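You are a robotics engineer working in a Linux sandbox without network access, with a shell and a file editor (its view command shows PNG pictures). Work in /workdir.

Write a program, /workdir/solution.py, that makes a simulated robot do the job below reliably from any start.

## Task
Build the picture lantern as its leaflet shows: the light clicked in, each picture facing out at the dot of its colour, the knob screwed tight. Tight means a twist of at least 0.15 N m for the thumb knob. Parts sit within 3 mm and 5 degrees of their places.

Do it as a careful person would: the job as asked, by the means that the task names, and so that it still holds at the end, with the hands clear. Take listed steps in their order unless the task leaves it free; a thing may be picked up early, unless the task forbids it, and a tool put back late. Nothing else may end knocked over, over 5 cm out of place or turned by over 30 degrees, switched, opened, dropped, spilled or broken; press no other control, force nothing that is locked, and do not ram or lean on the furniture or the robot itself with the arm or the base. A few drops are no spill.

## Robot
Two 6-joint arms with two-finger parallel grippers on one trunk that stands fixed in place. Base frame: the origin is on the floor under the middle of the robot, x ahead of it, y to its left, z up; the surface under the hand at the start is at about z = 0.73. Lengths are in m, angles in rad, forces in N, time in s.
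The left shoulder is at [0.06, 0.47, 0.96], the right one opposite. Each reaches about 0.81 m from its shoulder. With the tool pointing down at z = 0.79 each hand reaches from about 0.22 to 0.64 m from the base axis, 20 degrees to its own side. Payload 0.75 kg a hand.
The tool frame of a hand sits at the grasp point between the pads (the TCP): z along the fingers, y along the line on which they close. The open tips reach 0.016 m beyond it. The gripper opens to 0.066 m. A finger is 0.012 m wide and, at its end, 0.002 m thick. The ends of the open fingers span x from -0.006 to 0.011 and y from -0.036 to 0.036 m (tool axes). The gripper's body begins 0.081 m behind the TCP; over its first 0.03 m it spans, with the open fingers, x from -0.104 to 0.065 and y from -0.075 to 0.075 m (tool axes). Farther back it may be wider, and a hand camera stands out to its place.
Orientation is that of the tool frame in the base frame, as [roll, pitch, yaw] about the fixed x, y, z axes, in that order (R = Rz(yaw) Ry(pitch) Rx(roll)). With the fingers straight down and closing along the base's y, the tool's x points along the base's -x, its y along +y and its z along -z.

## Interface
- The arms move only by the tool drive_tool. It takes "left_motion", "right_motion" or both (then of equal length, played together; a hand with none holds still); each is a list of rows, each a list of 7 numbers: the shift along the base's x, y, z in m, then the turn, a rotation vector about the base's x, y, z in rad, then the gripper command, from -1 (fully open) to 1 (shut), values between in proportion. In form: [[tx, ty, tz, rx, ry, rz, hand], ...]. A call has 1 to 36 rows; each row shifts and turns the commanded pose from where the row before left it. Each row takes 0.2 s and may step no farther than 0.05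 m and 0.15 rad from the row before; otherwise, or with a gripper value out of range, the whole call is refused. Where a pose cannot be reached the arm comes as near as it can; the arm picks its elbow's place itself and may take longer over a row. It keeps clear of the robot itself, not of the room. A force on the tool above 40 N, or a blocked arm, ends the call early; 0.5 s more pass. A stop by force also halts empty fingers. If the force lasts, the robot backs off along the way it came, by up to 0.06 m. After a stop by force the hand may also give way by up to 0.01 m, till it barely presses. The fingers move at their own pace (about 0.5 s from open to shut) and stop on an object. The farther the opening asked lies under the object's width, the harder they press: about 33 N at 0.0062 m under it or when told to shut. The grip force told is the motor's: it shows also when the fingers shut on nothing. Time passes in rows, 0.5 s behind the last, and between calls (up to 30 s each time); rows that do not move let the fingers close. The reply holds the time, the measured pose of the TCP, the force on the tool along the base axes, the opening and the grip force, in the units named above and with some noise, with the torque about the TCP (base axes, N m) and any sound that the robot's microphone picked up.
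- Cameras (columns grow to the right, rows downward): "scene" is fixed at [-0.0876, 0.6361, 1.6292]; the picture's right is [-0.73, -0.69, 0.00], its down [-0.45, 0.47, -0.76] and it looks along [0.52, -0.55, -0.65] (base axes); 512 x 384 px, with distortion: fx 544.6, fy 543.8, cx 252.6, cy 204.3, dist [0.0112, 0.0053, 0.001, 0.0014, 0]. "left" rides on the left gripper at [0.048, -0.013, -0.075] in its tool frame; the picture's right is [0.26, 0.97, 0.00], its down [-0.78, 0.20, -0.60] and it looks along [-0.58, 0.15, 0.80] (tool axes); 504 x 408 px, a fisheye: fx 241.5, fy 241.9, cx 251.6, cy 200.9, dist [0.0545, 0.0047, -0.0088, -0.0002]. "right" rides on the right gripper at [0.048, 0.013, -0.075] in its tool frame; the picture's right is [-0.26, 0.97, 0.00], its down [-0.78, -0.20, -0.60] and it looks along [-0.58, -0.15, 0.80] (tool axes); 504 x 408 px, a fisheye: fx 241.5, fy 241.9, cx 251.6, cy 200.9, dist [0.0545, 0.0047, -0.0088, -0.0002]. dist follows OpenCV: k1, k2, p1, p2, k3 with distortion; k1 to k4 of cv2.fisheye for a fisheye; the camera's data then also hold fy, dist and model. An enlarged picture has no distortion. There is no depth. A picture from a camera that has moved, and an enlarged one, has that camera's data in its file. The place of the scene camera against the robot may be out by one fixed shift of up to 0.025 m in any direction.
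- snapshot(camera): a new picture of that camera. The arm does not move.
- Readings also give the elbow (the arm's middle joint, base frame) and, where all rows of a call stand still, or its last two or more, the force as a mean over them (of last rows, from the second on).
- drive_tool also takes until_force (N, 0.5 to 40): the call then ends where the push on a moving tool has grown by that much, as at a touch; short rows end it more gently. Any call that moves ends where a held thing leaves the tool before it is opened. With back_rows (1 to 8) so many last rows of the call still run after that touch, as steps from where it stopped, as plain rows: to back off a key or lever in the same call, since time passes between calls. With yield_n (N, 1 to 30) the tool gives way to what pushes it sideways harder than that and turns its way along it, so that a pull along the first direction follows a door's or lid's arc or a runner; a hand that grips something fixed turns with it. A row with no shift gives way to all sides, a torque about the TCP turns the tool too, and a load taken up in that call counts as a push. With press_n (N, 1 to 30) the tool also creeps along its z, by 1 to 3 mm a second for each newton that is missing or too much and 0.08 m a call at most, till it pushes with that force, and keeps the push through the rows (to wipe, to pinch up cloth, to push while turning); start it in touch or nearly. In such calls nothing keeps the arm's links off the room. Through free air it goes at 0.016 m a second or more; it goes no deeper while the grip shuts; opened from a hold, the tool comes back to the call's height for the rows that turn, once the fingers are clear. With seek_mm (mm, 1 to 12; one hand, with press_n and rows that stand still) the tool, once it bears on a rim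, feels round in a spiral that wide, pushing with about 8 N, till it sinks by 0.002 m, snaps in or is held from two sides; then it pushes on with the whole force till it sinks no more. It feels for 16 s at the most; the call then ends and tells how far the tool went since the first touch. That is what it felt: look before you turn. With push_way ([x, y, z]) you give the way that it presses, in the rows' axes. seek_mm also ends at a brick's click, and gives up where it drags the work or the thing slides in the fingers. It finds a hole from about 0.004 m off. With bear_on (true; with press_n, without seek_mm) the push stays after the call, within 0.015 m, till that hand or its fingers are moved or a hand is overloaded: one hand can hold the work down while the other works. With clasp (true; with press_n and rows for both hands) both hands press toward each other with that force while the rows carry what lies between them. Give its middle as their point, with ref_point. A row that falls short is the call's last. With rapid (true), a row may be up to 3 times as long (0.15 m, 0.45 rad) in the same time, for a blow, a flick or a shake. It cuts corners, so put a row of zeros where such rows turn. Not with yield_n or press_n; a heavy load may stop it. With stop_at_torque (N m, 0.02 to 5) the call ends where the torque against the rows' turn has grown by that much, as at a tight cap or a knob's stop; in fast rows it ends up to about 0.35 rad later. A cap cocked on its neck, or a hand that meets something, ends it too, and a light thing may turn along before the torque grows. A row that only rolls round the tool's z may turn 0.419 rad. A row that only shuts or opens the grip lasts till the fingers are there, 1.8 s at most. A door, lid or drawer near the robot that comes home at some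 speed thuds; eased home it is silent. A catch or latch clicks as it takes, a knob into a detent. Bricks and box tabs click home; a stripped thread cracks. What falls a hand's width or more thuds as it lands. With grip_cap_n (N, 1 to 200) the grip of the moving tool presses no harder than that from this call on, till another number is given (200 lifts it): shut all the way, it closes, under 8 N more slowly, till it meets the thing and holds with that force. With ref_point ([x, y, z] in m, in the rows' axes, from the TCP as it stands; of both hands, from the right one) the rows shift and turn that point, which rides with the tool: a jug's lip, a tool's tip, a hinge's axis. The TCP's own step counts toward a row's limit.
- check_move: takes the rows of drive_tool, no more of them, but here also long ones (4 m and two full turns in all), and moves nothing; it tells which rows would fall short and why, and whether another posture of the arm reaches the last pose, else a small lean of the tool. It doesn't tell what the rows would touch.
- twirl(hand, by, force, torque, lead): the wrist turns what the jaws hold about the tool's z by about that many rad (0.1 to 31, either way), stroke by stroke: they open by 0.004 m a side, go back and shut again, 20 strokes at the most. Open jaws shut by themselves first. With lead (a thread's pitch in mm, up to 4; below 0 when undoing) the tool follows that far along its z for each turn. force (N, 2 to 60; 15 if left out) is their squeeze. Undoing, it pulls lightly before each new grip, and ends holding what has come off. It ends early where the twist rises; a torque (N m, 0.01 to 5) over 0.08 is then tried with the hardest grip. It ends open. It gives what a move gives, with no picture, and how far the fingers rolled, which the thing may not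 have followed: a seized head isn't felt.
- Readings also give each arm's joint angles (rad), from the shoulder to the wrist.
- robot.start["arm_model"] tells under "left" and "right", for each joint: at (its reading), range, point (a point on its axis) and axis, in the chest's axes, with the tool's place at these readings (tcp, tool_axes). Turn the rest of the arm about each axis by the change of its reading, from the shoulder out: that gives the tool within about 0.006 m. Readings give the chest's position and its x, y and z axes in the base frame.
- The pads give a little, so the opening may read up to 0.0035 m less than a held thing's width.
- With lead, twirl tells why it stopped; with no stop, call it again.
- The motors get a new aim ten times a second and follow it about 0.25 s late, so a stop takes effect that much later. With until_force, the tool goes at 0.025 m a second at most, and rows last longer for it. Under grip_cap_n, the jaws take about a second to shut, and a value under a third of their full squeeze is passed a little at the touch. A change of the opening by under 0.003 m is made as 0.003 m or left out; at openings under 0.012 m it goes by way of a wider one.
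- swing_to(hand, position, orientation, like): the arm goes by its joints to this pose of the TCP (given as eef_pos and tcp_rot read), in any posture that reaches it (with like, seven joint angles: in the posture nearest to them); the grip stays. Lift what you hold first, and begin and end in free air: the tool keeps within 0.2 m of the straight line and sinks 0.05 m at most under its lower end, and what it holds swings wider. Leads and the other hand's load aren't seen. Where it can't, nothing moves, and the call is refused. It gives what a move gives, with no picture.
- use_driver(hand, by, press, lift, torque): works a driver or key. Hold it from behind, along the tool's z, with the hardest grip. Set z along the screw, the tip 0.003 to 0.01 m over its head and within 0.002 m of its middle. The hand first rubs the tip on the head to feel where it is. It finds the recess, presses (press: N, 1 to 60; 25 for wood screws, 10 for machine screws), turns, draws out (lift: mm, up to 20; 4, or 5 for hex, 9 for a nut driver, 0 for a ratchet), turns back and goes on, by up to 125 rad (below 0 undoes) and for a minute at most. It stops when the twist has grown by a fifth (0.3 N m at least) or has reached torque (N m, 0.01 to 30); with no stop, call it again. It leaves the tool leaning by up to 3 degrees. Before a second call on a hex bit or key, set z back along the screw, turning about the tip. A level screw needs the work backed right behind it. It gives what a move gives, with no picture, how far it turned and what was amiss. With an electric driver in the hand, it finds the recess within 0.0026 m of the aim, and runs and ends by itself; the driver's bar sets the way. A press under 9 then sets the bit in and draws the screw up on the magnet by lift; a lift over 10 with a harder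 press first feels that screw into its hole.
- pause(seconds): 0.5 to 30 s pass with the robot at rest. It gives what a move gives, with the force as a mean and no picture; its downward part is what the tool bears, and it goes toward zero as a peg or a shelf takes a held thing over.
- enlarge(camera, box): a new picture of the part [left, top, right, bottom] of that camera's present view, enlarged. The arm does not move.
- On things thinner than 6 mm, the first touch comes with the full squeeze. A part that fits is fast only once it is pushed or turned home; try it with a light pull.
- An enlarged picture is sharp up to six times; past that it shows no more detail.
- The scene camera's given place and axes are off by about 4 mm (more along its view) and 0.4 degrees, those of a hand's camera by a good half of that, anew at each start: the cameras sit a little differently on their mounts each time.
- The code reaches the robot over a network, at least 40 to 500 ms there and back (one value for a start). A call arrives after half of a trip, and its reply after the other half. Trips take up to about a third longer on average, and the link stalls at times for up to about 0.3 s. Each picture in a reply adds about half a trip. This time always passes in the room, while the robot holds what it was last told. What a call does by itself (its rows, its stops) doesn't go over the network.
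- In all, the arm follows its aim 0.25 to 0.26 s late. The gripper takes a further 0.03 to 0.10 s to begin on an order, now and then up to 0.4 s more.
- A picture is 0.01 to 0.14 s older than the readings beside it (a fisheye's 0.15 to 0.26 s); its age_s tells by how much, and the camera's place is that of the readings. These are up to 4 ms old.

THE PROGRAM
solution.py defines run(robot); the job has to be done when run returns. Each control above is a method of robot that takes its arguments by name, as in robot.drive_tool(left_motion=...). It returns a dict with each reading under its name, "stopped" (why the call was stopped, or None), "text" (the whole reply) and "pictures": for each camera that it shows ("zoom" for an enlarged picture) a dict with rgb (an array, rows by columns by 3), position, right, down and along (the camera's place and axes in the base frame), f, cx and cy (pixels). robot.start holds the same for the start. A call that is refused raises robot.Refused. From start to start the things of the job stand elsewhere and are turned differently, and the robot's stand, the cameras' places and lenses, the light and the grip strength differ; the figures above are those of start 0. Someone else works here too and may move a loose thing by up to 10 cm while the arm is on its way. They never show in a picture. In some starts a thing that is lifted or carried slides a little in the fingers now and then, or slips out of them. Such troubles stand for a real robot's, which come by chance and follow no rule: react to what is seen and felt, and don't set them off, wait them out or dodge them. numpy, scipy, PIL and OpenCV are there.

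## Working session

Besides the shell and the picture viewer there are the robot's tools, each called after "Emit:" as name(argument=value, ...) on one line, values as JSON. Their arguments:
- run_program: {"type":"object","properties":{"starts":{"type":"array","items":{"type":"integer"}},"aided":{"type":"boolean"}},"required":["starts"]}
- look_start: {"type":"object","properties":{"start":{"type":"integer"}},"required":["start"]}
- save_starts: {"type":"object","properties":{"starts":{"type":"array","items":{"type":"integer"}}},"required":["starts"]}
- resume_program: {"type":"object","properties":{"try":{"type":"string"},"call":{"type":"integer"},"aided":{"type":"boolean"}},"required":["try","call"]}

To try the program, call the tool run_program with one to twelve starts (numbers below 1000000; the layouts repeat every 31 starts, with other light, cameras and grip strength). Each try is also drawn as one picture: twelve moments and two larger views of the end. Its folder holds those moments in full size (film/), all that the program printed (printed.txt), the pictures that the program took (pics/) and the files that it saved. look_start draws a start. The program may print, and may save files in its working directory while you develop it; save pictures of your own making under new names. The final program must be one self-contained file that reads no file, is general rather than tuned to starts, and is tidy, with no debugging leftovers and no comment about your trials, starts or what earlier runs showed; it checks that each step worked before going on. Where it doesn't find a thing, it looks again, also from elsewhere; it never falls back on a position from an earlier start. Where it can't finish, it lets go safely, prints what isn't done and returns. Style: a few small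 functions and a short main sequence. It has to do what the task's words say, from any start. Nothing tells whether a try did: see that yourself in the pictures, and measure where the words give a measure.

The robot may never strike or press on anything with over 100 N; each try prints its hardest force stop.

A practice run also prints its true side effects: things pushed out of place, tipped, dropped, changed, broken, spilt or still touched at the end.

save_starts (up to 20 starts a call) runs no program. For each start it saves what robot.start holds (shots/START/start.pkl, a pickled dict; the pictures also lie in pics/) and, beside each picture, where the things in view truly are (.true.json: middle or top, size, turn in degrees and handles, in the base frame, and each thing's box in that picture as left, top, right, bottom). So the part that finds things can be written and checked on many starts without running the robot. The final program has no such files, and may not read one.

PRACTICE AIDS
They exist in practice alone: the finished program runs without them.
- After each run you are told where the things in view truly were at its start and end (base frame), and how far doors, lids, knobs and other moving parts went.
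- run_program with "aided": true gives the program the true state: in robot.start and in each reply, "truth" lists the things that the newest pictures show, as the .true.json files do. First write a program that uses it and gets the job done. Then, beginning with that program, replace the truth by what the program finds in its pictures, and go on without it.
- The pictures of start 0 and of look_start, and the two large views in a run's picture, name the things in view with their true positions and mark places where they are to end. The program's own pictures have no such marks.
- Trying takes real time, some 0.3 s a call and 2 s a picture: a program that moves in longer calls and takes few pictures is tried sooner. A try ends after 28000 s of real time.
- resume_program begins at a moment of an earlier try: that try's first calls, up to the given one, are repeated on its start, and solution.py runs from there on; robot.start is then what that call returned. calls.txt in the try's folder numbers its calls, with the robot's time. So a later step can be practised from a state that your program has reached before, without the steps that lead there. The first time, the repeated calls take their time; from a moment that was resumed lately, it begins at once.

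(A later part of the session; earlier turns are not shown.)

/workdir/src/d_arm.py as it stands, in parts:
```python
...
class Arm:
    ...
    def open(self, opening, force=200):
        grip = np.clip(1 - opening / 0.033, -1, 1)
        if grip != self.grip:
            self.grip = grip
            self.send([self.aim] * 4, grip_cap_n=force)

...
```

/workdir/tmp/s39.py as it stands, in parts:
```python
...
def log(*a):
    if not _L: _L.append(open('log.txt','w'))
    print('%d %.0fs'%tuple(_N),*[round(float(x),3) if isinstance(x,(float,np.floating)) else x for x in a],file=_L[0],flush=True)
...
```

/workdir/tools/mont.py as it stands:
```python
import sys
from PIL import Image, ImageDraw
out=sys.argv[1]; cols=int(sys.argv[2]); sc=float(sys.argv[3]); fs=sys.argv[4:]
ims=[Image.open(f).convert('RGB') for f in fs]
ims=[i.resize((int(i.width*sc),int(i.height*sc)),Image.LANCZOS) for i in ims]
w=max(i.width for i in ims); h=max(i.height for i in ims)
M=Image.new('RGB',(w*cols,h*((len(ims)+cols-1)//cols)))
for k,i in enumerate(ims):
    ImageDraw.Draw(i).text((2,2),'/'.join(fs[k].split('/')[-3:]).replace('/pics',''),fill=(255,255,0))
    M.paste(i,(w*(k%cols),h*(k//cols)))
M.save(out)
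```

```bash
cd /workdir; cat src/d_arm.py
```

```text
# ---------------------------------------------------------------- arms

UPPER, BEND, FORE, TOOL = 0.3059, 0.1974, 0.300, 0.1997
LOWEST = np.array([-2.9, -1.7, 0.45, -1.9, 0.25, -2.92])
HIGHEST = np.array([2.9, 1.22, 2.9, 1.9, 2.1, 2.92])
DEAD_BAND = np.array([4.5, 13, 8, 2, 1.5, 3]) * 1e-3
STIFFNESS = np.array([43, 150, 120, 10, 37, 10.0])
CONTACT, PADS = np.array([(1.5, 0, 11), (4, 0, 15)]) * MM


class Failure(Exception):
    """A step didn't work."""


class OutOfReach(Failure):
    """The robot ended a move early, because the arm can't get there."""


def pointing(heading, lean=0.0):
    """Tool axes: fingers down, tipped by lean toward the heading, camera behind."""
    return rot(heading * Z) @ rot((np.pi - lean) * Y)


def spin(axis, angle):
    angle = np.asarray(angle)
    return Rotation.from_rotvec(angle.reshape(-1, 1) * axis).as_matrix().reshape(*angle.shape, 3, 3)


def sweep(corners, pace=0.035):
    """Joint angles on the way through these, each joint turning evenly, with a rest at each corner."""
    path = []
    for first, last in zip(corners, corners[1:]):
        count = int(np.max(np.abs(last - first) * [0.55, 0.55, 0.45, 0.3, 0.3, 0.27]) / pace) + 1
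        path += list(np.linspace(first, last, count + 1)[count < 2 or len(path) < 2:])
    return path


class Arm:
    """Kinematics, calibration and friction-aware motion of one arm."""

    def __init__(self, robot, name):
        self.robot, self.name, start = robot, name, robot.start
        self.shoulder = np.add(start["arm_model"][name]["point"][1], start["chest position"])
        self.errors, self.grip, self.held = np.zeros(10), -1.0, None
        self.note(start)
        self.lens = View(start["pictures"][name])
        self.mount = inv(self.read) @ self.lens.pose
        self.aim = pose(self.read[:3, 3] + 0.008 * Z, pointing(0))
        self.droop, self.way = self.q - self.inverse(self.aim), np.zeros(6)
        self.home = pose([0.29, 0.85 * self.shoulder[1], 1.0], pointing(0))
        table = np.array([[x, y, 0.73] for x in np.arange(0.24, 0.42, 0.02) for y in np.arange(-0.45, 0.5, 0.02)])
        self.register(self.tagged(self.lens))
        colours = self.lens.sample(self.lens.project(table)[None])[0, self.lens.shows(table)]
        grey = np.median(colours, 0) if len(colours) > 20 else np.ones(3)
        self.grey = 164 * (grey / grey[1]).clip(0.88, 1.12)

    @property
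    def hand(self):
        return Thing("hand", self.pose, shape=hand_shape(round(self.width / MM)))

    @property
    def pads(self):
        return carry(self.pose, PADS)

    @property
    def load(self):
        """The force with which the hand bears down, friction included."""
        return self.reply[self.name + "_ft_force"][2]

    @property
    def twist(self):
        """The torque with which the hand turns a screw inward, friction included."""
        return -self.pose[:3, 2] @ self.reply[self.name + "_moment"]

    def forward(self, q):
        pitch = q[1] + q[2]
        wrist = UPPER * spin(Y, q[1] + BEND)[:, 2] + FORE * spin(Y, pitch)[:, 2]
        R = spin(Z, q[0]) @ Rotation.from_euler("YZY", [pitch, q[3], q[4]]).as_matrix() @ spin(Z, q[5])
        return pose(self.shoulder + spin(Z, q[0]) @ wrist + TOOL * R[:, 2], R)

    def inverse(self, T):
        """Joint angles for one or many poses; a pose too far away gives the stretched arm."""
        wrist = T[..., :3, 3] - TOOL * T[..., :3, 2] - self.shoulder
        reach = norm(wrist, axis=-1)
        elbow = np.arccos(np.clip((reach ** 2 - UPPER ** 2 - FORE ** 2) / (2 * UPPER * FORE), -1, 1))
        upper = np.arccos(wrist[..., 2] / reach) - np.arctan2(FORE * np.sin(elbow), UPPER + FORE * np.cos(elbow))
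        waist = np.arctan2(wrist[..., 1], wrist[..., 0])
        M = spin(Y, -upper - elbow) @ spin(Z, -waist) @ T[..., :3, :3]
        return np.stack([waist, upper - BEND, elbow + BEND, np.arctan2(M[..., 1, 2], M[..., 0, 2]),
                         np.arccos(M[..., 2, 2].clip(-1, 1)), np.arctan2(M[..., 2, 1], -M[..., 2, 0])], -1)

    def ease(self, T):
        """How far the joints stay from their limits at these poses; below zero they are out of reach."""
        q = self.inverse(np.asarray(T))
        return np.minimum(q - LOWEST, HIGHEST - q).min(-1)

    def correction(self, q, errors):
        """From the pose that is read to the true one: joint offsets and sag under the arm's weight."""
        T = self.forward(q)
        levers = [(self.forward(q + 1e-4 * e)[2, 3] - T[2, 3]) / 1e-4 for e in np.eye(6)[1:5]]
        levers[2:] = np.tanh(np.array(levers[2:]) / 0.06)
        return self.forward(q + errors[:6] + np.r_[0, errors[6:] * levers, 0]) @ inv(T)

    def note(self, reply):
        self.reply, self.width = reply, reply[self.name + "_width"]
        self.angles = np.delete(reply[self.name + "_joint angles"], 2) * ([-1, 1, 1, -1, 1, -1] if self.name == "left" else 1)
        self.stand(pose(reply[self.name + "_eef_pos"], Rotation.from_euler("xyz", reply[self.name + "_tcp_rot"]).as_matrix()))

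    def stand(self, read):
        self.read, self.pose = read, self.correction(self.angles, self.errors) @ read
        self.q = self.inverse(self.pose)

    def renew(self):
        """Take a new calibration into account."""
        before = self.q
        self.stand(self.read)
        self.droop += self.q - before

    def send(self, aims, **options):
        rows = []
        for aim in aims:
            step = between(self.aim, aim)
            count = int(max(norm(step[:3]) / 0.048, norm(step[3:]) / 0.145)) + 1
            rows += [[*(step / count).tolist(), float(self.grip)]] * count
            self.aim = aim
        for first in range(0, len(rows), 36):
            self.note(self.robot.drive_tool(**{self.name + "_motion": rows[first:first + 36]}, **options))
            note_move(self)  # DEV
            if self.reply["stopped"]:
                self.resume()
                raise Failure(self.reply["stopped"])
            if "out of reach" in self.reply["text"]:
                log("SHORT", [line for line in self.reply["text"].split("\n") if "out of reach" in line], len(rows) - first)  # DEV
                self.resume()
                if rows[first + 36:] or norm(between(self.aim, aims[-1]) * [1, 1, 1, 0.1, 0.1, 0.1]) > 0.015:
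                    raise OutOfReach("the " + self.name + " arm can't get there")

    def resume(self):
        """After a stop the robot holds the tool where it is."""
        self.aim, self.way = self.forward(self.q - self.droop), np.zeros(6)

    def slopes(self, point):
        """How a point that rides with the tool shifts and turns with each joint."""
        at = pose(carry(inv(self.pose), point))
        return np.array([between(self.pose @ at, self.forward(self.q + 1e-5 * e) @ at) for e in np.eye(6)]).T / 1e-5

    def follow(self, path, learn=True):
        """Drive through these joint angles, leading each joint by its friction."""
        aims, anchor = [], self.q
        for q in path:
            moves = np.abs(q - anchor) > 0.002
            self.way, anchor = np.where(moves, np.sign(q - anchor), self.way), np.where(moves, q, anchor)
            aims.append(self.forward(q - self.droop + DEAD_BAND * self.way))
        self.send(aims + aims[-1:])
        if learn:
            self.droop += (self.q - path[-1]).clip(-0.06, 0.06)

    def nearest(self, goal, point):
        """Joint angles for a pose; sticky joints that barely have to turn rest, and the wrist places the point."""
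        change = self.inverse(goal) - self.q
        free = np.abs(change) > [0.003, 0.003, 0.005, 0, 0, 0]
        slopes = self.slopes(point) * np.array([1, 1, 0.3, 0.04, 0.04, 0.1])[:, None]
        return self.q + free * change + np.linalg.lstsq(slopes * free, slopes @ (change * ~free), rcond=1e-4)[0]

    def slide(self, goal, pace=0.012, learn=True, point=None):
        """Move the tool along a straight line."""
        step = between(self.pose, goal)
        count = int(max(norm(step[:3]), norm(step[3:]) * 0.15) / pace) + 1
        point = self.pose[:3, 3] if point is None else point
        poses = [nudged(self.pose, step * (i + 1) / count) for i in range(count)]
        self.follow([self.nearest(T, point) if count < 4 else self.inverse(T) for T in poses], learn)

    def settle(self, goal, within=0.0012, point=None):
        """Move to a pose nearby and correct till the point, by default the TCP, is there."""
        at = pose() if point is None else pose(carry(inv(self.pose), point))
        for _ in range(4):
            miss = between(self.pose @ at, goal @ at)
            if norm(miss * [1, 1, 0.6, 0.06, 0.06, 0.06]) < within:
                return
            self.slide(goal, point=(self.pose @ at)[:3, 3])

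    def inch(self, goal, point, drop):
        """One small step down, in which the wrist alone steers the point sideways to where the goal has it."""
        at, slopes, before = pose(carry(inv(self.pose), point)), self.slopes(point), self.q
        miss = between(self.pose @ at, goal @ at)
        turn = np.linalg.lstsq(slopes[[0, 1, 5], 3:], 0.6 * miss[[0, 1, 5]], rcond=0.02)[0]
        self.send([self.forward(self.inverse(raised(self.aim, -drop - slopes[2, 3:] @ turn)) + np.r_[0, 0, 0, turn])] * 2)
        self.way = np.where(np.abs(self.q - before) > 0.004, np.sign(self.q - before), self.way)
        if self.load < 4.5:
            self.droop = self.q - self.inverse(self.aim) + DEAD_BAND * self.way

    def press(self, point, force):
        """Push down at a point that rides with the tool."""
        load = -force * self.slopes(point)[2] / STIFFNESS
        self.follow([self.q + share * load for share in np.linspace(0, 1, int(force / 4) + 2)[1:]], learn=False)

    def rub(self, point, centre, radius, force=2.5):
        """Push down lightly while the wrist leads the point in a spiral round the centre."""
        slopes, shares = self.slopes(point), np.r_[0, np.linspace(0, 1, 33), 0]
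        steer = np.r_[np.zeros((3, 2)), inv(slopes[[0, 1, 5], 3:])[:, :2]]
        spiral = (centre - point)[:2] + radius * shares[:, None] * np.c_[np.cos(8 * np.pi * shares), np.sin(8 * np.pi * shares)]
        self.follow(self.q - force * slopes[2] / STIFFNESS + spiral @ steer.T, learn=False)

    def roll(self, angle, point, pace=0.14, **options):
        """Turn the hand, by the wrist alone, about a point between the fingers."""
        wrist, axis = pose(-TOOL * Z), unit(carry(inv(self.pose), point) + TOOL * Z)
        angles = np.r_[np.linspace(0, angle, int(abs(angle) / pace) + 2)[1:], angle]
        self.send([self.aim @ wrist @ turned(part * axis) @ inv(wrist) for part in angles], **options)

    def relax(self):
        """Stop leading the joints, so that the hand pushes nowhere."""
        self.way = np.zeros(6)
        self.follow([self.q], learn=False)

    def open(self, opening, force=200):
        grip = np.clip(1 - opening / 0.033, -1, 1)
        if grip != self.grip:
            self.grip = grip
            self.send([self.aim] * 4, grip_cap_n=force)

    def picture(self, points=None):
        """What the hand camera sees, enlarged on these points if they are given."""
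        self.lens.pose, frame = self.pose @ self.mount, None
        if points is not None:
            pixels = self.lens.project(points).clip(0, self.lens.size)
            half = max(np.ptp(pixels, axis=0).max() / 2 + 8, 45)
            middle = ((pixels.min(0) + pixels.max(0)) / 2).clip(half, self.lens.size - half)
            frame = np.r_[middle - half, middle + half].astype(int).tolist() if half < 135 else None
        reply = self.robot.enlarge(camera=self.name, box=frame) if frame else self.robot.snapshot(camera=self.name)
        view = self.register(self.tagged(View(reply["pictures"]["zoom" if frame else self.name])))
        note_picture(self, view)  # DEV
        return view

    def tagged(self, view):
        view.arm, view.read, view.angles, view.width = self, self.read, self.angles, self.width
        return view

    def register(self, view):
        """Give a view the pose that follows from the calibration."""
        tool = self.correction(view.angles, self.errors) @ view.read
        view.pose, view.blockers = tool @ self.mount, [Thing("fingers", tool, shape=hand_shape(round(view.width / MM), True)), STAND]
        return view

    def facing(self, target, distance, heading, lean, roll=0.0):
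        """The tool pose from which the camera has the target just clear of the fingertips."""
        sight = unit(np.array([-0.24, -4 * self.mount[1, 3], 1]))
        R = pointing(heading, lean) @ rot(roll * sight)
        return pose(target - R @ (distance * sight + self.mount[:3, 3]), R)
```

```bash
cd /workdir; cat > tools/gstat.py <<'E'
import glob,re,sys
import numpy as np
rows=[]
for d in sorted(glob.glob('runs/0[34]*_start*')):
    try: L=open(d+'/log.txt').read().split('\n')
    except: continue
    cur=None; last_enter=None
    for l in L:
        m=re.match(r'(\d+) enter (\S+)',l)
        if m: last_enter=float(m.group(2))
        m=re.match(r'(\d+) grooves \[(.*)\]',l)
        if m and cur is None:
            v=np.array([float(x) for x in m.group(2).split()]); cur=(int(m.group(1)),v,last_enter)
        m=re.match(r'(\d+) seated\? \[(.*)\]',l)
        if m and cur is not None:
            s=np.array([float(x) for x in m.group(2).split()])
            rows.append((d[5:],cur[0],cur[1],cur[2],s)); cur='skip'
        if re.match(r'\d+ (align|released|RETRY)',l): cur=None
        if cur=='skip': cur=None if False else cur
        if isinstance(cur,str) and re.match(r'\d+ grooves',l): cur=None
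E
python3 - <<'E'
import glob,re
import numpy as np
rows=[]
for d in sorted(glob.glob('/workdir/runs/0[34]*_start*')):
    try: L=open(d+'/log.txt').read().split('\n')
    except: continue
    state=0; last=None
    for l in L:
        if re.match(r'\d+ align',l): state=1; first=None
        m=re.match(r'(\d+) enter (\S+)',l)
        if m: last=float(m.group(2))
        m=re.match(r'(\d+) grooves \[(.*)\]',l)
        if m and state==1:
            first=(int(m.group(1)),np.array([float(x) for x in m.group(2).split()]),last); state=2
        m=re.match(r'(\d+) seated\? \[(.*)\]',l)
        if m and state==2:
            rows.append((d.split('/')[-1],*first,np.array([float(x) for x in m.group(2).split()]))); state=0
print(len(rows))
z=np.array([max(r[2][2],r[2][5]) for r in rows]); ok=np.array([r[4][2]<12 for r in rows])
for lo,hi in [(0,82),(82,84),(84,85),(85,86),(86,87),(87,88.5),(88.5,200)]:
    m=(z>=lo)&(z<hi); print(lo,hi,m.sum(),ok[m].sum())
for r in rows:
    if r[0]>='037' and (max(r[2][2],r[2][5])>85.5 or r[4][2]>=12): print(r[0],r[1],r[2],r[3],r[4])
E
```

```text
0
0 82 0 0.0
82 84 0 0.0
84 85 0 0.0
85 86 0 0.0
86 87 0 0.0
87 88.5 0 0.0
88.5 200 0 0.0
```

```bash
cd /workdir; ls runs/045_start44/o | awk -F_ '$1+0>=530 && $1+0<=592' | grep png | head -30; cat src/b_shape2.py | sed -n 1,114p
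```

```text
0533_observe_panel_115.png
0537_observe_panel_116.png
0539_observe_panel_117.png
0543_observe_panel_118.png
0546_observe_panel_119.png
0556_observe_panel_120.png
0566_observe_panel_121.png
0579_observe_panel_122.png
0584_observe_panel_123.png
0591_inspect_base_124.png

def lathe(*profile, crease=25 * DEG, spacing=1.5):
    """A convex turned solid from (radius, height) pairs."""
    return Shape(spacing).solid(*(circle(*ring) for ring in profile), crease=crease)


def base_shape():
    shape = Shape().solid(square(75, 0), square(75, 26)).mark(circle(22.4, 26))
    for socket, dot in zip(square(46, 0), circle(63, 0, sides=4)):
        shape.mark(square(6.3, 26, socket)).mark(circle(8.5, 26, dot, 12))
    return shape


def post_shape():
    shape = Shape().solid(square(6, 0), square(6, 12)).solid(square(5, 12), square(5, 101))
    for corner in square(5.45, 0):
        shape.solid(square(3.55, 12, corner), square(3.55, 96, corner), square(2.05, 101, corner), crease=8 * DEG)
    return shape.solid(*(circle(r, z, sides=12) for r, z in ((3, 101), (3, 105), (1.6, 108.7))), crease=35 * DEG)


def plate_shape():
    shape = Shape().solid(square(57, 0), square(57, 7)).solid(square(12, 7), square(12, 19), square(10, 22))
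    for hole in square(46, 0):
        shape.mark(circle(3.7, 7, hole, 12))
    return shape.add(lathe((3.9, 22), (3.9, 48.8), (3, 50)))


def roof_shape():
    shape = Shape().solid(square(60, 0), square(60, 3), square(16, 22), crease=8 * DEG)
    return shape.solid(square(16, 22), square(16, 34)).mark(circle(4.7, 34, sides=12))


def pad_shape(opening):
    """The outlines of the two finger pads, in the tool frame."""
    shape = Shape(1.0)
    corners = np.array([(9.85, -0.1, 16), (-0.3, -0.1, 15.1), (18.7, 2.9, -12.3), (-11, 2.9, -14.9),
                        (3.5, 1.7, -2.2), (6.6, 3.4, -18.2), (-2.5, 3.4, -18.9)]) * MM + opening / 2 * Y
    shape.corners = np.r_[corners, corners * [1, -1, 1]]
    for side, (a, b) in itertools.product((1, -1), ((0, 1), (0, 2), (1, 3), (4, 5), (4, 6))):
        shape.line(corners[a] * [1, side, 1], corners[b] * [1, side, 1], -side * Y, -side * Y)
    return shape


def add_body(shape):
    """The hand's rail, wrist and cameras, in the tool frame."""
    shape.solid(square((25, 75), -81), square((25, 75), -115)).solid(square((32, 36), -115), square((32, 36), -230))
    shape.solid(square((17, 24), -68, (48, 0)), square((17, 24), -108, (48, 0)))
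    return shape.solid(square((15, 30), -108, (-92, 0)), square((45, 30), -162, (-75, 0)))


@functools.cache
def hand_shape(opening_mm, fingers_only=False):
    """The fingers and the body of a hand, in the tool frame."""
    shape = Shape(7, margin=1.0)
    for side in (1, -1):
        shape.solid(*(square((wide, thick / 2), z, (at, side * (opening_mm + thick) / 2))
                      for z, at, wide, thick in ((16, 3.5, 6.5, 2.5), (-42, 6, 22, 21), (-81, 6, 22, 21))))
    return shape if fingers_only else add_body(shape)


def box(low, high):
    low, high = np.array(low), np.array(high)
    return Shape(10).solid(*(square((high - low)[:2] / 2, z, (high + low)[:2] / 2) for z in (low[2], high[2])))


SHAPES = {
    "base": base_shape(), "post": post_shape(), "plate": plate_shape(), "roof": roof_shape(),
    "light": lathe((22, 0), (22, 24)).add(lathe((16, 24), (16, 31), (14.5, 33), crease=60 * DEG)),
    "globe": lathe((19.5, 0), (19.5, 32.5), (16, 40), (7, 43), crease=60 * DEG).mark(circle(16.6, 0), -Z),
    "knob": lathe((13.8, 0), (13.8, 13), (10.6, 17), (5.5, 19), crease=60 * DEG).mark(circle(4, 0, sides=12), -Z),
    "panel": Shape().solid(square((1.5, 40.5), 0), square((1.5, 40.5), 88)),
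    "rack": Shape(5).solid(square((110, 125), 0), square((110, 125), 17)),
    "tray": Shape(5, margin=-4).solid(square((110, 145), 0), square((110, 145), 17)),
    "body": add_body(Shape(7, margin=1.0)),
}


class Thing:
    """A shape with a pose, either in the room or on whatever carries it."""

    def __init__(self, kind, T=np.eye(4), carrier=None, shape=None):
        self.kind, self.shape, self.local, self.carrier = kind, shape or SHAPES[kind], T, carrier

    @property
    def pose(self):
        return self.local if self.carrier is None else self.carrier.pose @ self.local

    @pose.setter
    def pose(self, T):
        self.local = T if self.carrier is None else inv(self.carrier.pose) @ T

    @property
    def middle(self):
        return carry(self.pose, self.shape.middle)

    @property
    def corners(self):
        return carry(self.pose, self.shape.corners)

    def attach(self, carrier):
        T, self.carrier = self.pose, carrier
        self.pose = T

    def hides(self, eye, points):
        back = inv(self.pose)
        return self.shape.hides(carry(back, eye), carry(back, points))

    def gap(self, shape, T):
        """About how far another shape at pose T stays from this thing."""
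        M = inv(self.pose) @ T
        rough = self.shape.distance(carry(M, [shape.middle])) - shape.radius
        if rough > 0.045:
            return rough
        return min(self.shape.distance(carry(M, shape.points)), shape.distance(carry(inv(M), self.shape.points)))
```

```bash
cd /workdir; ls -d runs/0[34]* | tr '\n' ' ' | cut -c1-1500; echo; head -5 runs/045_start44/log.txt | cut -c1-200; cat tools/lg.sh; grep -m3 grooves runs/045_start44/log.txt
```

```text
runs/030_start15 runs/031_start15 runs/032_start15 runs/033_start15 runs/034_start15 runs/035_start0 runs/035_start8 runs/036_start8 runs/037_start15 runs/037_start17 runs/037_start4 runs/037_start8 runs/038_start1 runs/038_start13 runs/038_start14 runs/038_start15 runs/038_start19 runs/038_start2 runs/038_start4 runs/038_start5 runs/039_start1 runs/039_start10 runs/039_start11 runs/039_start13 runs/039_start14 runs/039_start19 runs/039_start2 runs/039_start4 runs/039_start5 runs/039_start6 runs/039_start7 runs/039_start9 runs/040_start14 runs/041_start10 runs/041_start11 runs/041_start12 runs/041_start14 runs/041_start16 runs/041_start18 runs/041_start3 runs/041_start4 runs/041_start8 runs/041_start9 runs/042_start8 runs/043_start8 runs/044_start8 runs/045_start31 runs/045_start32 runs/045_start33 runs/045_start34 runs/045_start36 runs/045_start39 runs/045_start42 runs/045_start44 runs/045_start46 runs/045_start48 runs/045_start49 runs/045_start50 

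3 4s pads [3] pads q0.80 at [341.5 234.4 949.1] tilt 174.3 yaw -179.8; [ 2.08  0.56 -1.48]
5 6s pads [5] pads q0.91 at [341.4 234.6 949.2] tilt 174.5 yaw -179.9; [ 1.99  0.66 -1.83]
9 12s pads [9] pads q0.80 at [ 344.  -237.4  949.1] tilt 174.2 yaw -179.9; [ 2.59  1.43 -0.71]
11 15s pads [11] pads q0.90 at [ 343.8 -237.5  949.2] tilt 174.1 yaw 180.0; [ 2.61  1.43 -0.73]
14 17s spot [14] kit q0.84 at [556.1 277.3 730.1] tilt 2.6 yaw 2.1; 0.962 0.084 True
#!/bin/bash
# lg.sh run_dir [skip regex] [first call] [lines]: compact log
awk -v c=${3:-0} '$1+0>=c' /workdir/runs/$1/log.txt | grep -v "^ \|^$\|spot.* q0.[0-6]\|dots\|${2:-at grip}" | sed -E 's/ +/ /g; s/\[ /\[/g; s/ \]/\]/g; s/ at \[[^;]*;//2g; s/ [0-9]+s / /; s/([0-9]\.[0-9])[0-9]([] ])/\1\2/g; s/ (light|globe) q0?\.[0-9][0-9]?//g; s/observe \[[0-9, ]*\]/obs/; s/np.float64//g' | cut -c1-170 | head -${4:-70}
533 839s grooves [-0.9  -0.16 88.33  0.95  0.17 81.27]
537 843s grooves [ 8.65  7.49 91.    6.34  8.97 75.76]
556 862s grooves [-0.47  0.69 73.32 -0.47  1.05 80.9 ]
```

```bash
cd /workdir; python3 tools/mont.py tmp/m.png 1 1.0 runs/045_start44/o/0533_observe_panel_115.png runs/045_start44/o/0537_observe_panel_116.png; python3 -c "
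from PIL import Image; print(Image.open('/workdir/tmp/m.png').size)"
```

```text
(1008, 1008)
```

View /workdir/tmp/m.png

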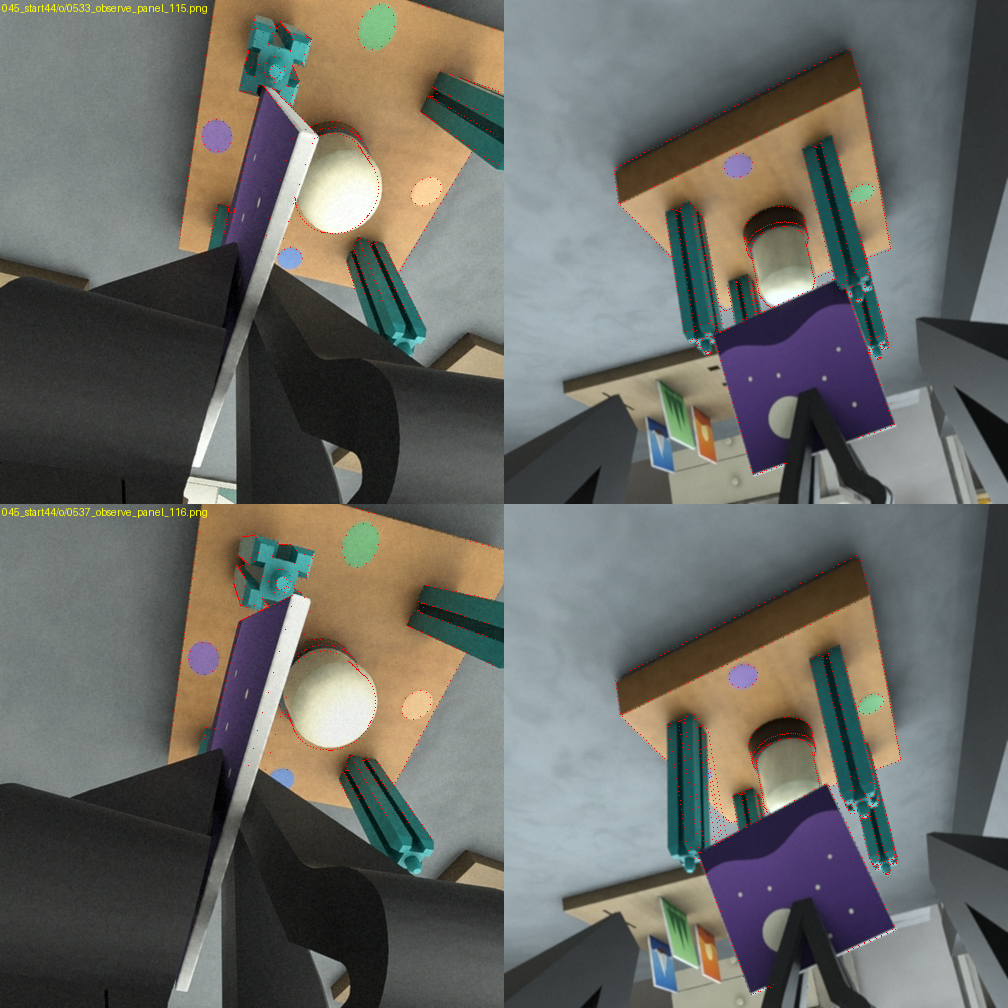

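```bash
cd /workdir; cat > tools/gstat.py <<'E'
import glob,re,sys
import numpy as np
rows=[]
for d in sorted(glob.glob('/workdir/runs/0[3-9]*_start*')):
    try: L=open(d+'/log.txt').read().split('\n')
    except: continue
    state=0; last=None
    for l in L:
        if re.match(r'\d+ \S+ align',l): state=1; first=None
        m=re.match(r'(\d+) \S+ enter (\S+)',l)
        if m: last=float(m.group(2))
        m=re.match(r'(\d+) \S+ grooves \[(.*)\]',l)
        if m and state==1:
            first=(int(m.group(1)),np.array([float(x) for x in m.group(2).split()]),last); state=2
        m=re.match(r'(\d+) \S+ seated\? \[(.*)\]',l)
        if m and state==2:
            rows.append((d.split('/')[-1],*first,np.array([float(x) for x in m.group(2).split()]))); state=0
since=sys.argv[1] if len(sys.argv)>1 else '037'
rows=[r for r in rows if r[0]>=since]
print(len(rows))
z=np.array([max(r[2][2],r[2][5]) for r in rows]); ok=np.array([r[4][2]<12 for r in rows])
for lo,hi in [(0,82),(82,84),(84,85),(85,86),(86,87),(87,88.5),(88.5,200)]:
    m=(z>=lo)&(z<hi); print(lo,hi,m.sum(),ok[m].sum())
np.set_printoptions(suppress=True,precision=1,linewidth=200)
for r in rows:
    if (max(r[2][2],r[2][5])>85.5 or r[4][2]>=12): print(r[0],r[1],r[2],r[3],r[4])
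E
python3 tools/gstat.py 038
```

```text
182
0 82 24 23
82 84 101 98
84 85 30 29
85 86 8 8
86 87 0 0
87 88.5 2 1
88.5 200 17 0
038_start4 665 [ 0.   0.1 83.2  0.6  0.4 76.7] -8.192 [  2.5   0.8  54.9   3.  -13.3 -33.1]
038_start4 800 [  1.2   6.1 102.4   0.7   9.3  79.7] -8.664 [  3.7  12.3  88.4 372.9 -12.2   0.3]
038_start4 825 [ 0.3  8.3 97.9 -0.1 10.9 77.7] -7.153 [  0.3  10.1  87.3 257.6  26.6  -0.9]
039_start13 557 [-0.3 -1.6 88.1  2.1 -1.2 79.8] -4.718 [ -0.8   0.7   4.5  -3.6  19.3 -13.8]
039_start2 500 [ 0.4 -2.  83.6 -0.2 -1.6 91.2] -2.347 [   0.2   -1.4   87.  -102.7    0.3   -4. ]
039_start2 518 [-0.7  0.4 77.2 -0.6  0.8 84.7] -6.327 [ -0.7  -0.7  51.9 -11.1   1.8  -0.7]
039_start4 626 [ 1.7  1.3 96.9  1.2  1.6 89.2] 2.816 [  0.8   1.5  92.8  95.6 -27.4 -12.1]
039_start4 641 [ 2.8  1.9 96.8  1.5  2.3 88.9] 3.23 [  1.7   2.1  92.6  95.7   2.2 -18.2]
039_start4 660 [-0.5  1.5 96.7  0.7  1.9 88.9] 3.312 [-0.1  1.6 92.7 95.4 -7.1 18. ]
039_start4 677 [ 1.6  1.5 97.7  0.4  2.  88.7] 2.886 [  0.8   1.8  93.  110.5  -9.3 -23.4]
039_start4 692 [ 1.4  1.5 93.9  1.1  1.7 88.8] 1.516 [ 1.2  1.6 91.3 62.2 -9.7 -3.2]
039_start6 460 [-2.   0.8 83.2 -1.9  1.2 91.1] -3.479 [  -1.7    0.7   86.9 -105.7   -0.1    2.3]
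039_start6 478 [-1.8  1.4 79.9 -0.7  2.1 90.3] -5.736 [  -1.1    1.1   85.2 -140.2   11.3   10.9]
039_start6 505 [-1.3  2.  79.1 -0.9  2.6 89. ] -6.463 [  -1.     0.6   84.5 -153.7   14.5    4.7]
039_start6 528 [  2.1 -13.7  68.6   0.8  -8.7  96.7] -5.092 [   3.5  -12.3   79.8 -335.5  -24.5   -7.3]
039_start6 781 [ 3.   6.8 90.8  0.5  9.7 69.5] -7.929 [  1.6   8.4  79.7 269.4  -9.6 -37.8]
041_start10 465 [ 1.  -4.5 69.3  0.7 -2.8 85.8] -7.538 [-0.5 -0.3  2.3 -3.5  5.   4.8]
041_start11 457 [ 2.4 -0.3 82.8  2.1  0.1 91.2] -2.759 [   2.6    0.    86.7 -103.7  -25.1    1.5]
041_start9 534 [ 0.7 -1.3 89.2  0.3 -1.  82.3] -4.058 [  0.3  -1.4  85.5  85.2 -19.4  -5.3]
041_start9 556 [-0.5  1.4 75.5 -0.8  1.6 82.1] -6.188 [  2.9   0.6  91.5  17.  -41.4  -0.3]
045_start34 513 [ 2.3  7.  91.4 -0.9  9.9 70.3] -8.549 [  0.7   8.8  80.9 271.2  19.2 -37.4]
045_start39 738 [ 0.4 -0.4 74.8  0.5 -0.1 82.8] -8.066 [  1.9  -5.1  54.1 -58.    7.1 -19.9]
045_start44 533 [-0.9 -0.2 88.3  0.9  0.2 81.3] -4.469 [  3.5   8.9  73.6 188.8   9.6 -36.2]
045_start48 655 [ 2.7  1.2 97.2  2.3  1.6 89.7] 4.44 [ 2.5  1.2 93.2 87.9  3.  -6.2]
045_start50 674 [ 0.8 -4.5 81.6  0.9 -4.2 74.8] -6.633 [ 0.9 -4.8 78.  83.6 -9.3 -3.3]
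```

```bash
cd /workdir; python3 tools/mont.py tmp/m.png 1 1.0 runs/045_start44/o/0556_observe_panel_120.png runs/045_start44/o/0566_observe_panel_121.png runs/045_start44/o/0579_observe_panel_122.png
```

```text
(no output)
```

View /workdir/tmp/m.png

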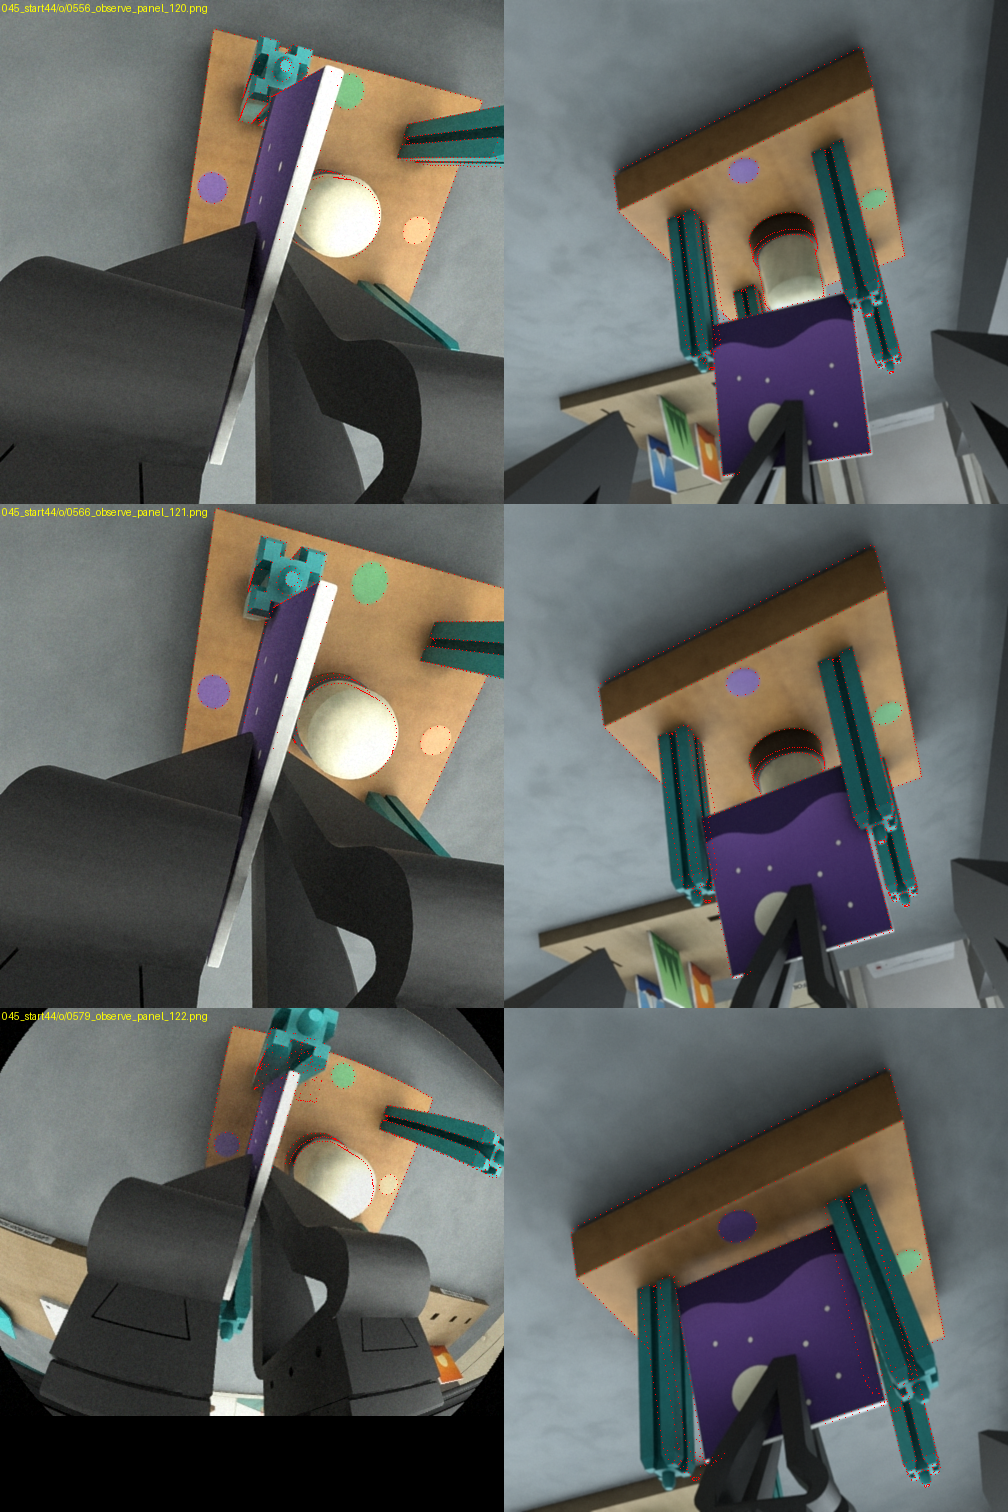

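```bash
cd /workdir; cat tools/obs.py; cat src/c_view.py | sed -n 60,191p; cat dev/util.py | sed -n 1,200p | grep -n "def note_fit" -A22
```

```text
exec(open('/workdir/tools/meas.py').read())
def rec(f):
    run=f.split('/')[-3]; d=load(f); near,far=[RV(run,n) for n,_ in d['views']]
    near.pose,far.pose=[p for _,p in d['views']]
    near.blockers.append(STAND); far.blockers+=[STAND,Thing('hand',near.tool,shape=hand_shape(round(near.width*1e3)))]
    thing=Thing(*d['things'][0]); base=Thing(*d['things'][1]); parts=[Thing(k,inv(base.pose)@T,base) for k,T in d['things'][2:]]
    return near,far,thing,base,parts
        a, b = unit(self.project(points + 1e-4 * directions) - pixels).T
        field = cv2.remap(self.fields[shrink], ((pixels[None] + shifts) * shrink).astype(np.float32), None, cv2.INTER_LINEAR)
        return (field * np.c_[b * b - a * a, -2 * a * b]).sum(2)


def find_edges(view, points, directions, reach):
    """Across each model edge: its normal and the places and strengths of the three clearest steps."""
    pixels = view.project(points)
    along = unit(view.project(points + 0.2 * MM * directions) - pixels)
    across = along[:, ::-1] * [1, -1]
    steps = np.arange(-reach - 1.5, reach + 2, 0.5)
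    line = pixels[:, None] + steps[None, :, None] * across[:, None]
    profile = np.sqrt(sum(view.sample(line + k * along[:, None]) for k in (-2, -1, 0, 1, 2)) / 5 + 8)
    slope = norm(profile[:, 2:] - profile[:, :-2], axis=2)
    left, middle, right = slope[:, :-2], slope[:, 1:-1], slope[:, 2:]
    peaks = np.where((middle > left) & (middle >= right), middle, 0)
    places = steps[2:-2] + 0.25 * (right - left) / np.maximum(2 * middle - left - right, 1e-6)
    best = np.argsort(-peaks, axis=1)[:, :3]
    places = np.take_along_axis(places, best, 1) + (pixels * across).sum(1, keepdims=True)
    return across, places, np.take_along_axis(peaks, best, 1)


def outline(view, thing, others):
    """The thing's edge points that show in the view, with their directions, in its own frame."""
    points, directions = thing.shape.seen(carry(inv(thing.pose), view.pose[:3, 3]))
    shown = view.shows(carry(thing.pose, points), [other for other in others if other is not thing])
    return points[shown], directions[shown]


def edge_terms(view, world, edges, scale):
    """Per model point: the pixels to its edge, their change per metre and a weight."""
    across, places, strengths = edges
    pixels = view.project(world)
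    gaps = places - (pixels * across).sum(1, keepdims=True)
    weights = strengths / (strengths + 0.3) / (1 + (gaps / scale) ** 2)
    pick = np.arange(len(gaps)), weights.argmax(1)
    slopes = ((view.project(world + 1e-5 * np.eye(3)[:, None]) - pixels) * across).sum(2).T / 1e-5
    return gaps[pick], slopes, weights[pick] / max(scale, 1.0) / 2


def quality(views, thing, others=(), fineness=1800, enough=0.3):
    """The share of the thing's edges that the pictures bear out."""
    hits = [0.0] * 5
    for view in views:
        points, directions = outline(view, thing, others)
        if len(points):
            shrink = round(np.clip(fineness / view.scale(thing.middle), 0.2, 1), 1)
            hits += view.agreement(carry(thing.pose, points), directions @ thing.pose[:3, :3].T, shrink)[0].tolist()
    return np.clip(np.array(hits) / enough, -1, 1).mean()


def merit(views, thing, others):
    """What ranks rival fits: how well, and by how many edges, they are borne out."""
    evidence = sum(len(outline(view, thing, others)[0]) for view in views)
    return (thing.quality + quality(views, thing, others, 4000, 0.7)) * evidence ** 0.25


def exposure(view, thing, others=()):
    """The share of the thing's outline that isn't hidden or out of the picture."""
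    return len(outline(view, thing, others)[0]) / (1 + len(thing.shape.seen(carry(inv(thing.pose), view.pose[:3, 3]))[0]))


def fit(views, things, doubts, reaches=(12, 6, 3, 2), others=()):
    """Move the bodies named in doubts (things or cameras) till the things' edges lie on those in the pictures."""
    bodies, spreads = list(doubts), np.concatenate([np.repeat(d, 6 // len(d)) for d in doubts.values()])
    moved = np.zeros((len(bodies), 6))
    for reach in reaches:
        found = []
        for view, thing in itertools.product(views, things):
            points, directions = outline(view, thing, others)
            if len(points) > 5:
                edges = find_edges(view, carry(thing.pose, points), directions @ thing.pose[:3, :3].T, reach)
                found.append((view, thing, points, edges))
        for scale in reach * np.array([1, 0.7, 0.5, 0.4]):
            A, b = [np.diag(1 / spreads)], [-moved.ravel() / spreads]
            for view, thing, points, edges in found:
                world = carry(thing.pose, points)
                gaps, slopes, weights = edge_terms(view, world, edges, scale)
                signs = [(body is thing or body is thing.carrier) - (body is view) for body in bodies]
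                rows = [sign * np.c_[slopes, np.cross(world - body.pose[:3, 3], slopes)] for sign, body in zip(signs, bodies)]
                A.append(np.hstack(rows) * weights[:, None])
                b.append(gaps * weights)
            A, b = np.concatenate(A), np.concatenate(b)
            steps = np.linalg.solve(A.T @ A, A.T @ b).reshape(-1, 6)
            moved += steps
            for body, step in zip(bodies, steps):
                body.pose = nudged(body.pose, step)
    for thing in things:
        thing.quality = quality(views, thing, others)


def search(view, shape, guesses, span, keep, others=(), level=False):
    """The best places for the shape, shifting each guess across the line of sight, or else level."""
    middle, found = carry(guesses[0], shape.middle), []
    step = max(min(span / 12, shape.radius / 12), 1.5 / view.scale(middle))
    shrink = 1.5 / (step * view.scale(middle))
    axes = np.linalg.svd([Z if level else middle - view.pose[:3, 3]])[2][1:]
    grid = np.array(list(itertools.product(np.arange(-span, span + step / 2, step), repeat=2))) @ axes
    for T in guesses:
        points, directions = outline(view, Thing("guess", T, shape=shape), others)
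        if len(points) < 10:
            continue
        stride = len(points) // 200 + 1
        points, directions = carry(T, points[::stride]), directions[::stride] @ T[:3, :3].T
        scores = view.agreement(points, directions, shrink, view.project(points + grid[:, None]) - view.project(points)).mean(1)
        for _ in range(2):
            best = scores.argmax()
            found.append((scores[best], pose(grid[best]) @ T))
            scores[norm(grid - grid[best], axis=1) < 3 * step] = -1
    return [T for _, T in sorted(found, key=lambda f: -f[0])[:keep]], 1 / shrink


def locate(views, thing, guesses, span, doubt=(0.02, 0.1), others=(), keep=4, level=False):
    """Trial copies of the thing, fitted from the most promising places near the guesses."""
    others = [other for other in others if other is not thing]
    places, coarse = search(views[0], thing.shape, guesses, span, keep, others, level)
    trials = [Thing(thing.kind, T, shape=thing.shape) for T in places]
    for trial in trials:
        fit(views, [trial], {trial: doubt}, (int(2 * coarse) + 5, 6, 3, 2), others)
    return sorted(trials, key=lambda trial: -merit(views, trial, others))


def triangulate(views, trial, others):
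    """Bring a thing that fits the first view to where the sights from all views cross, and fit it with cameras that may be a little off."""
    A, b = 0.01 * np.eye(3), np.zeros(3)
    for view in views:
        for found in locate([view], trial, [trial.pose], 0.02, (0.02, 0.02), others, 2)[:1]:
            sight = unit(found.middle - view.pose[:3, 3])
            across = np.eye(3) - np.outer(sight, sight)
            A, b = A + across, b + across @ (found.middle - trial.middle)
    trial.pose = pose(np.linalg.solve(A, b)) @ trial.pose
    fit(views, [trial], {trial: (0.02, 0.2), **dict.fromkeys(views, (0.002, 0.003))}, (16, 10, 6, 3, 2), others)
27:def note_fit(tag,views,things,others,*more):
28-    if more and more[-1] is False: return
29-    os.makedirs('o',exist_ok=True); ims=[]; _F[0]+=1
30-    for v in views:
31-        im=np.zeros((504,504,3),np.uint8); im[:v.rgb.shape[0]]=v.rgb[...,::-1]
32-        for t in things:
33-            for u in v.project(carry(t.pose,outline(v,t,others)[0])): cv2.circle(im,tuple(np.round(u).astype(int).tolist()),0,(0,0,255),-1)
34-        ims.append(im)
35-    name='o/%04d_%s_%s_%d'%(views[-1].n,tag,things[0].kind,_F[0])
36-    cv2.imwrite(name+'.png',np.hstack(ims))
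37-    pickle.dump(dict(views=[(v.n,v.pose) for v in views],things=[(t.kind,t.pose) for t in things],others=[(t.kind,t.pose) for t in others if t not in things]),open(name+'.pkl','wb'))
38-    log(tag,[v.n for v in views],*['%s q%.2f at %s tilt %.1f yaw %.1f;'%(t.kind,getattr(t,'quality',0),(t.pose[:3,3]*1e3).round(1),tilt(t.pose)/DEG,bearing(t.pose[:3,0])/DEG) for t in things],*more)
39-def note_travel(arm,goal):
40-    with open('droop.txt','a') as f: print(arm.name,_N[0],*arm.q.round(4),*arm.droop.round(4),*(between(goal,arm.pose)*1e3).round(1),file=f)
41-def note_move(arm):
42-    r=arm.reply; n=arm.name
43-    with open('moves.txt','a') as f: print(n,_N[0],*arm.inverse(arm.aim).round(5),*arm.inverse(arm.read).round(5),*r[n+'_ft_force'],*r[n+'_moment'],arm.width,r[n+'_finger_force'],file=f)
44-    for k in r:
45-        if 'sound' in k or 'hear' in k: log('SOUND',r[k])
46-class _P(pickle.Pickler):
47-    def persistent_id(s,o):
48-        if isinstance(o,type) and o.__name__ in('Arm','Thing','Shape','View','Bench','Lantern') : return 'c'+o.__name__
49-        if isinstance(o,Spy): return 'r'
```

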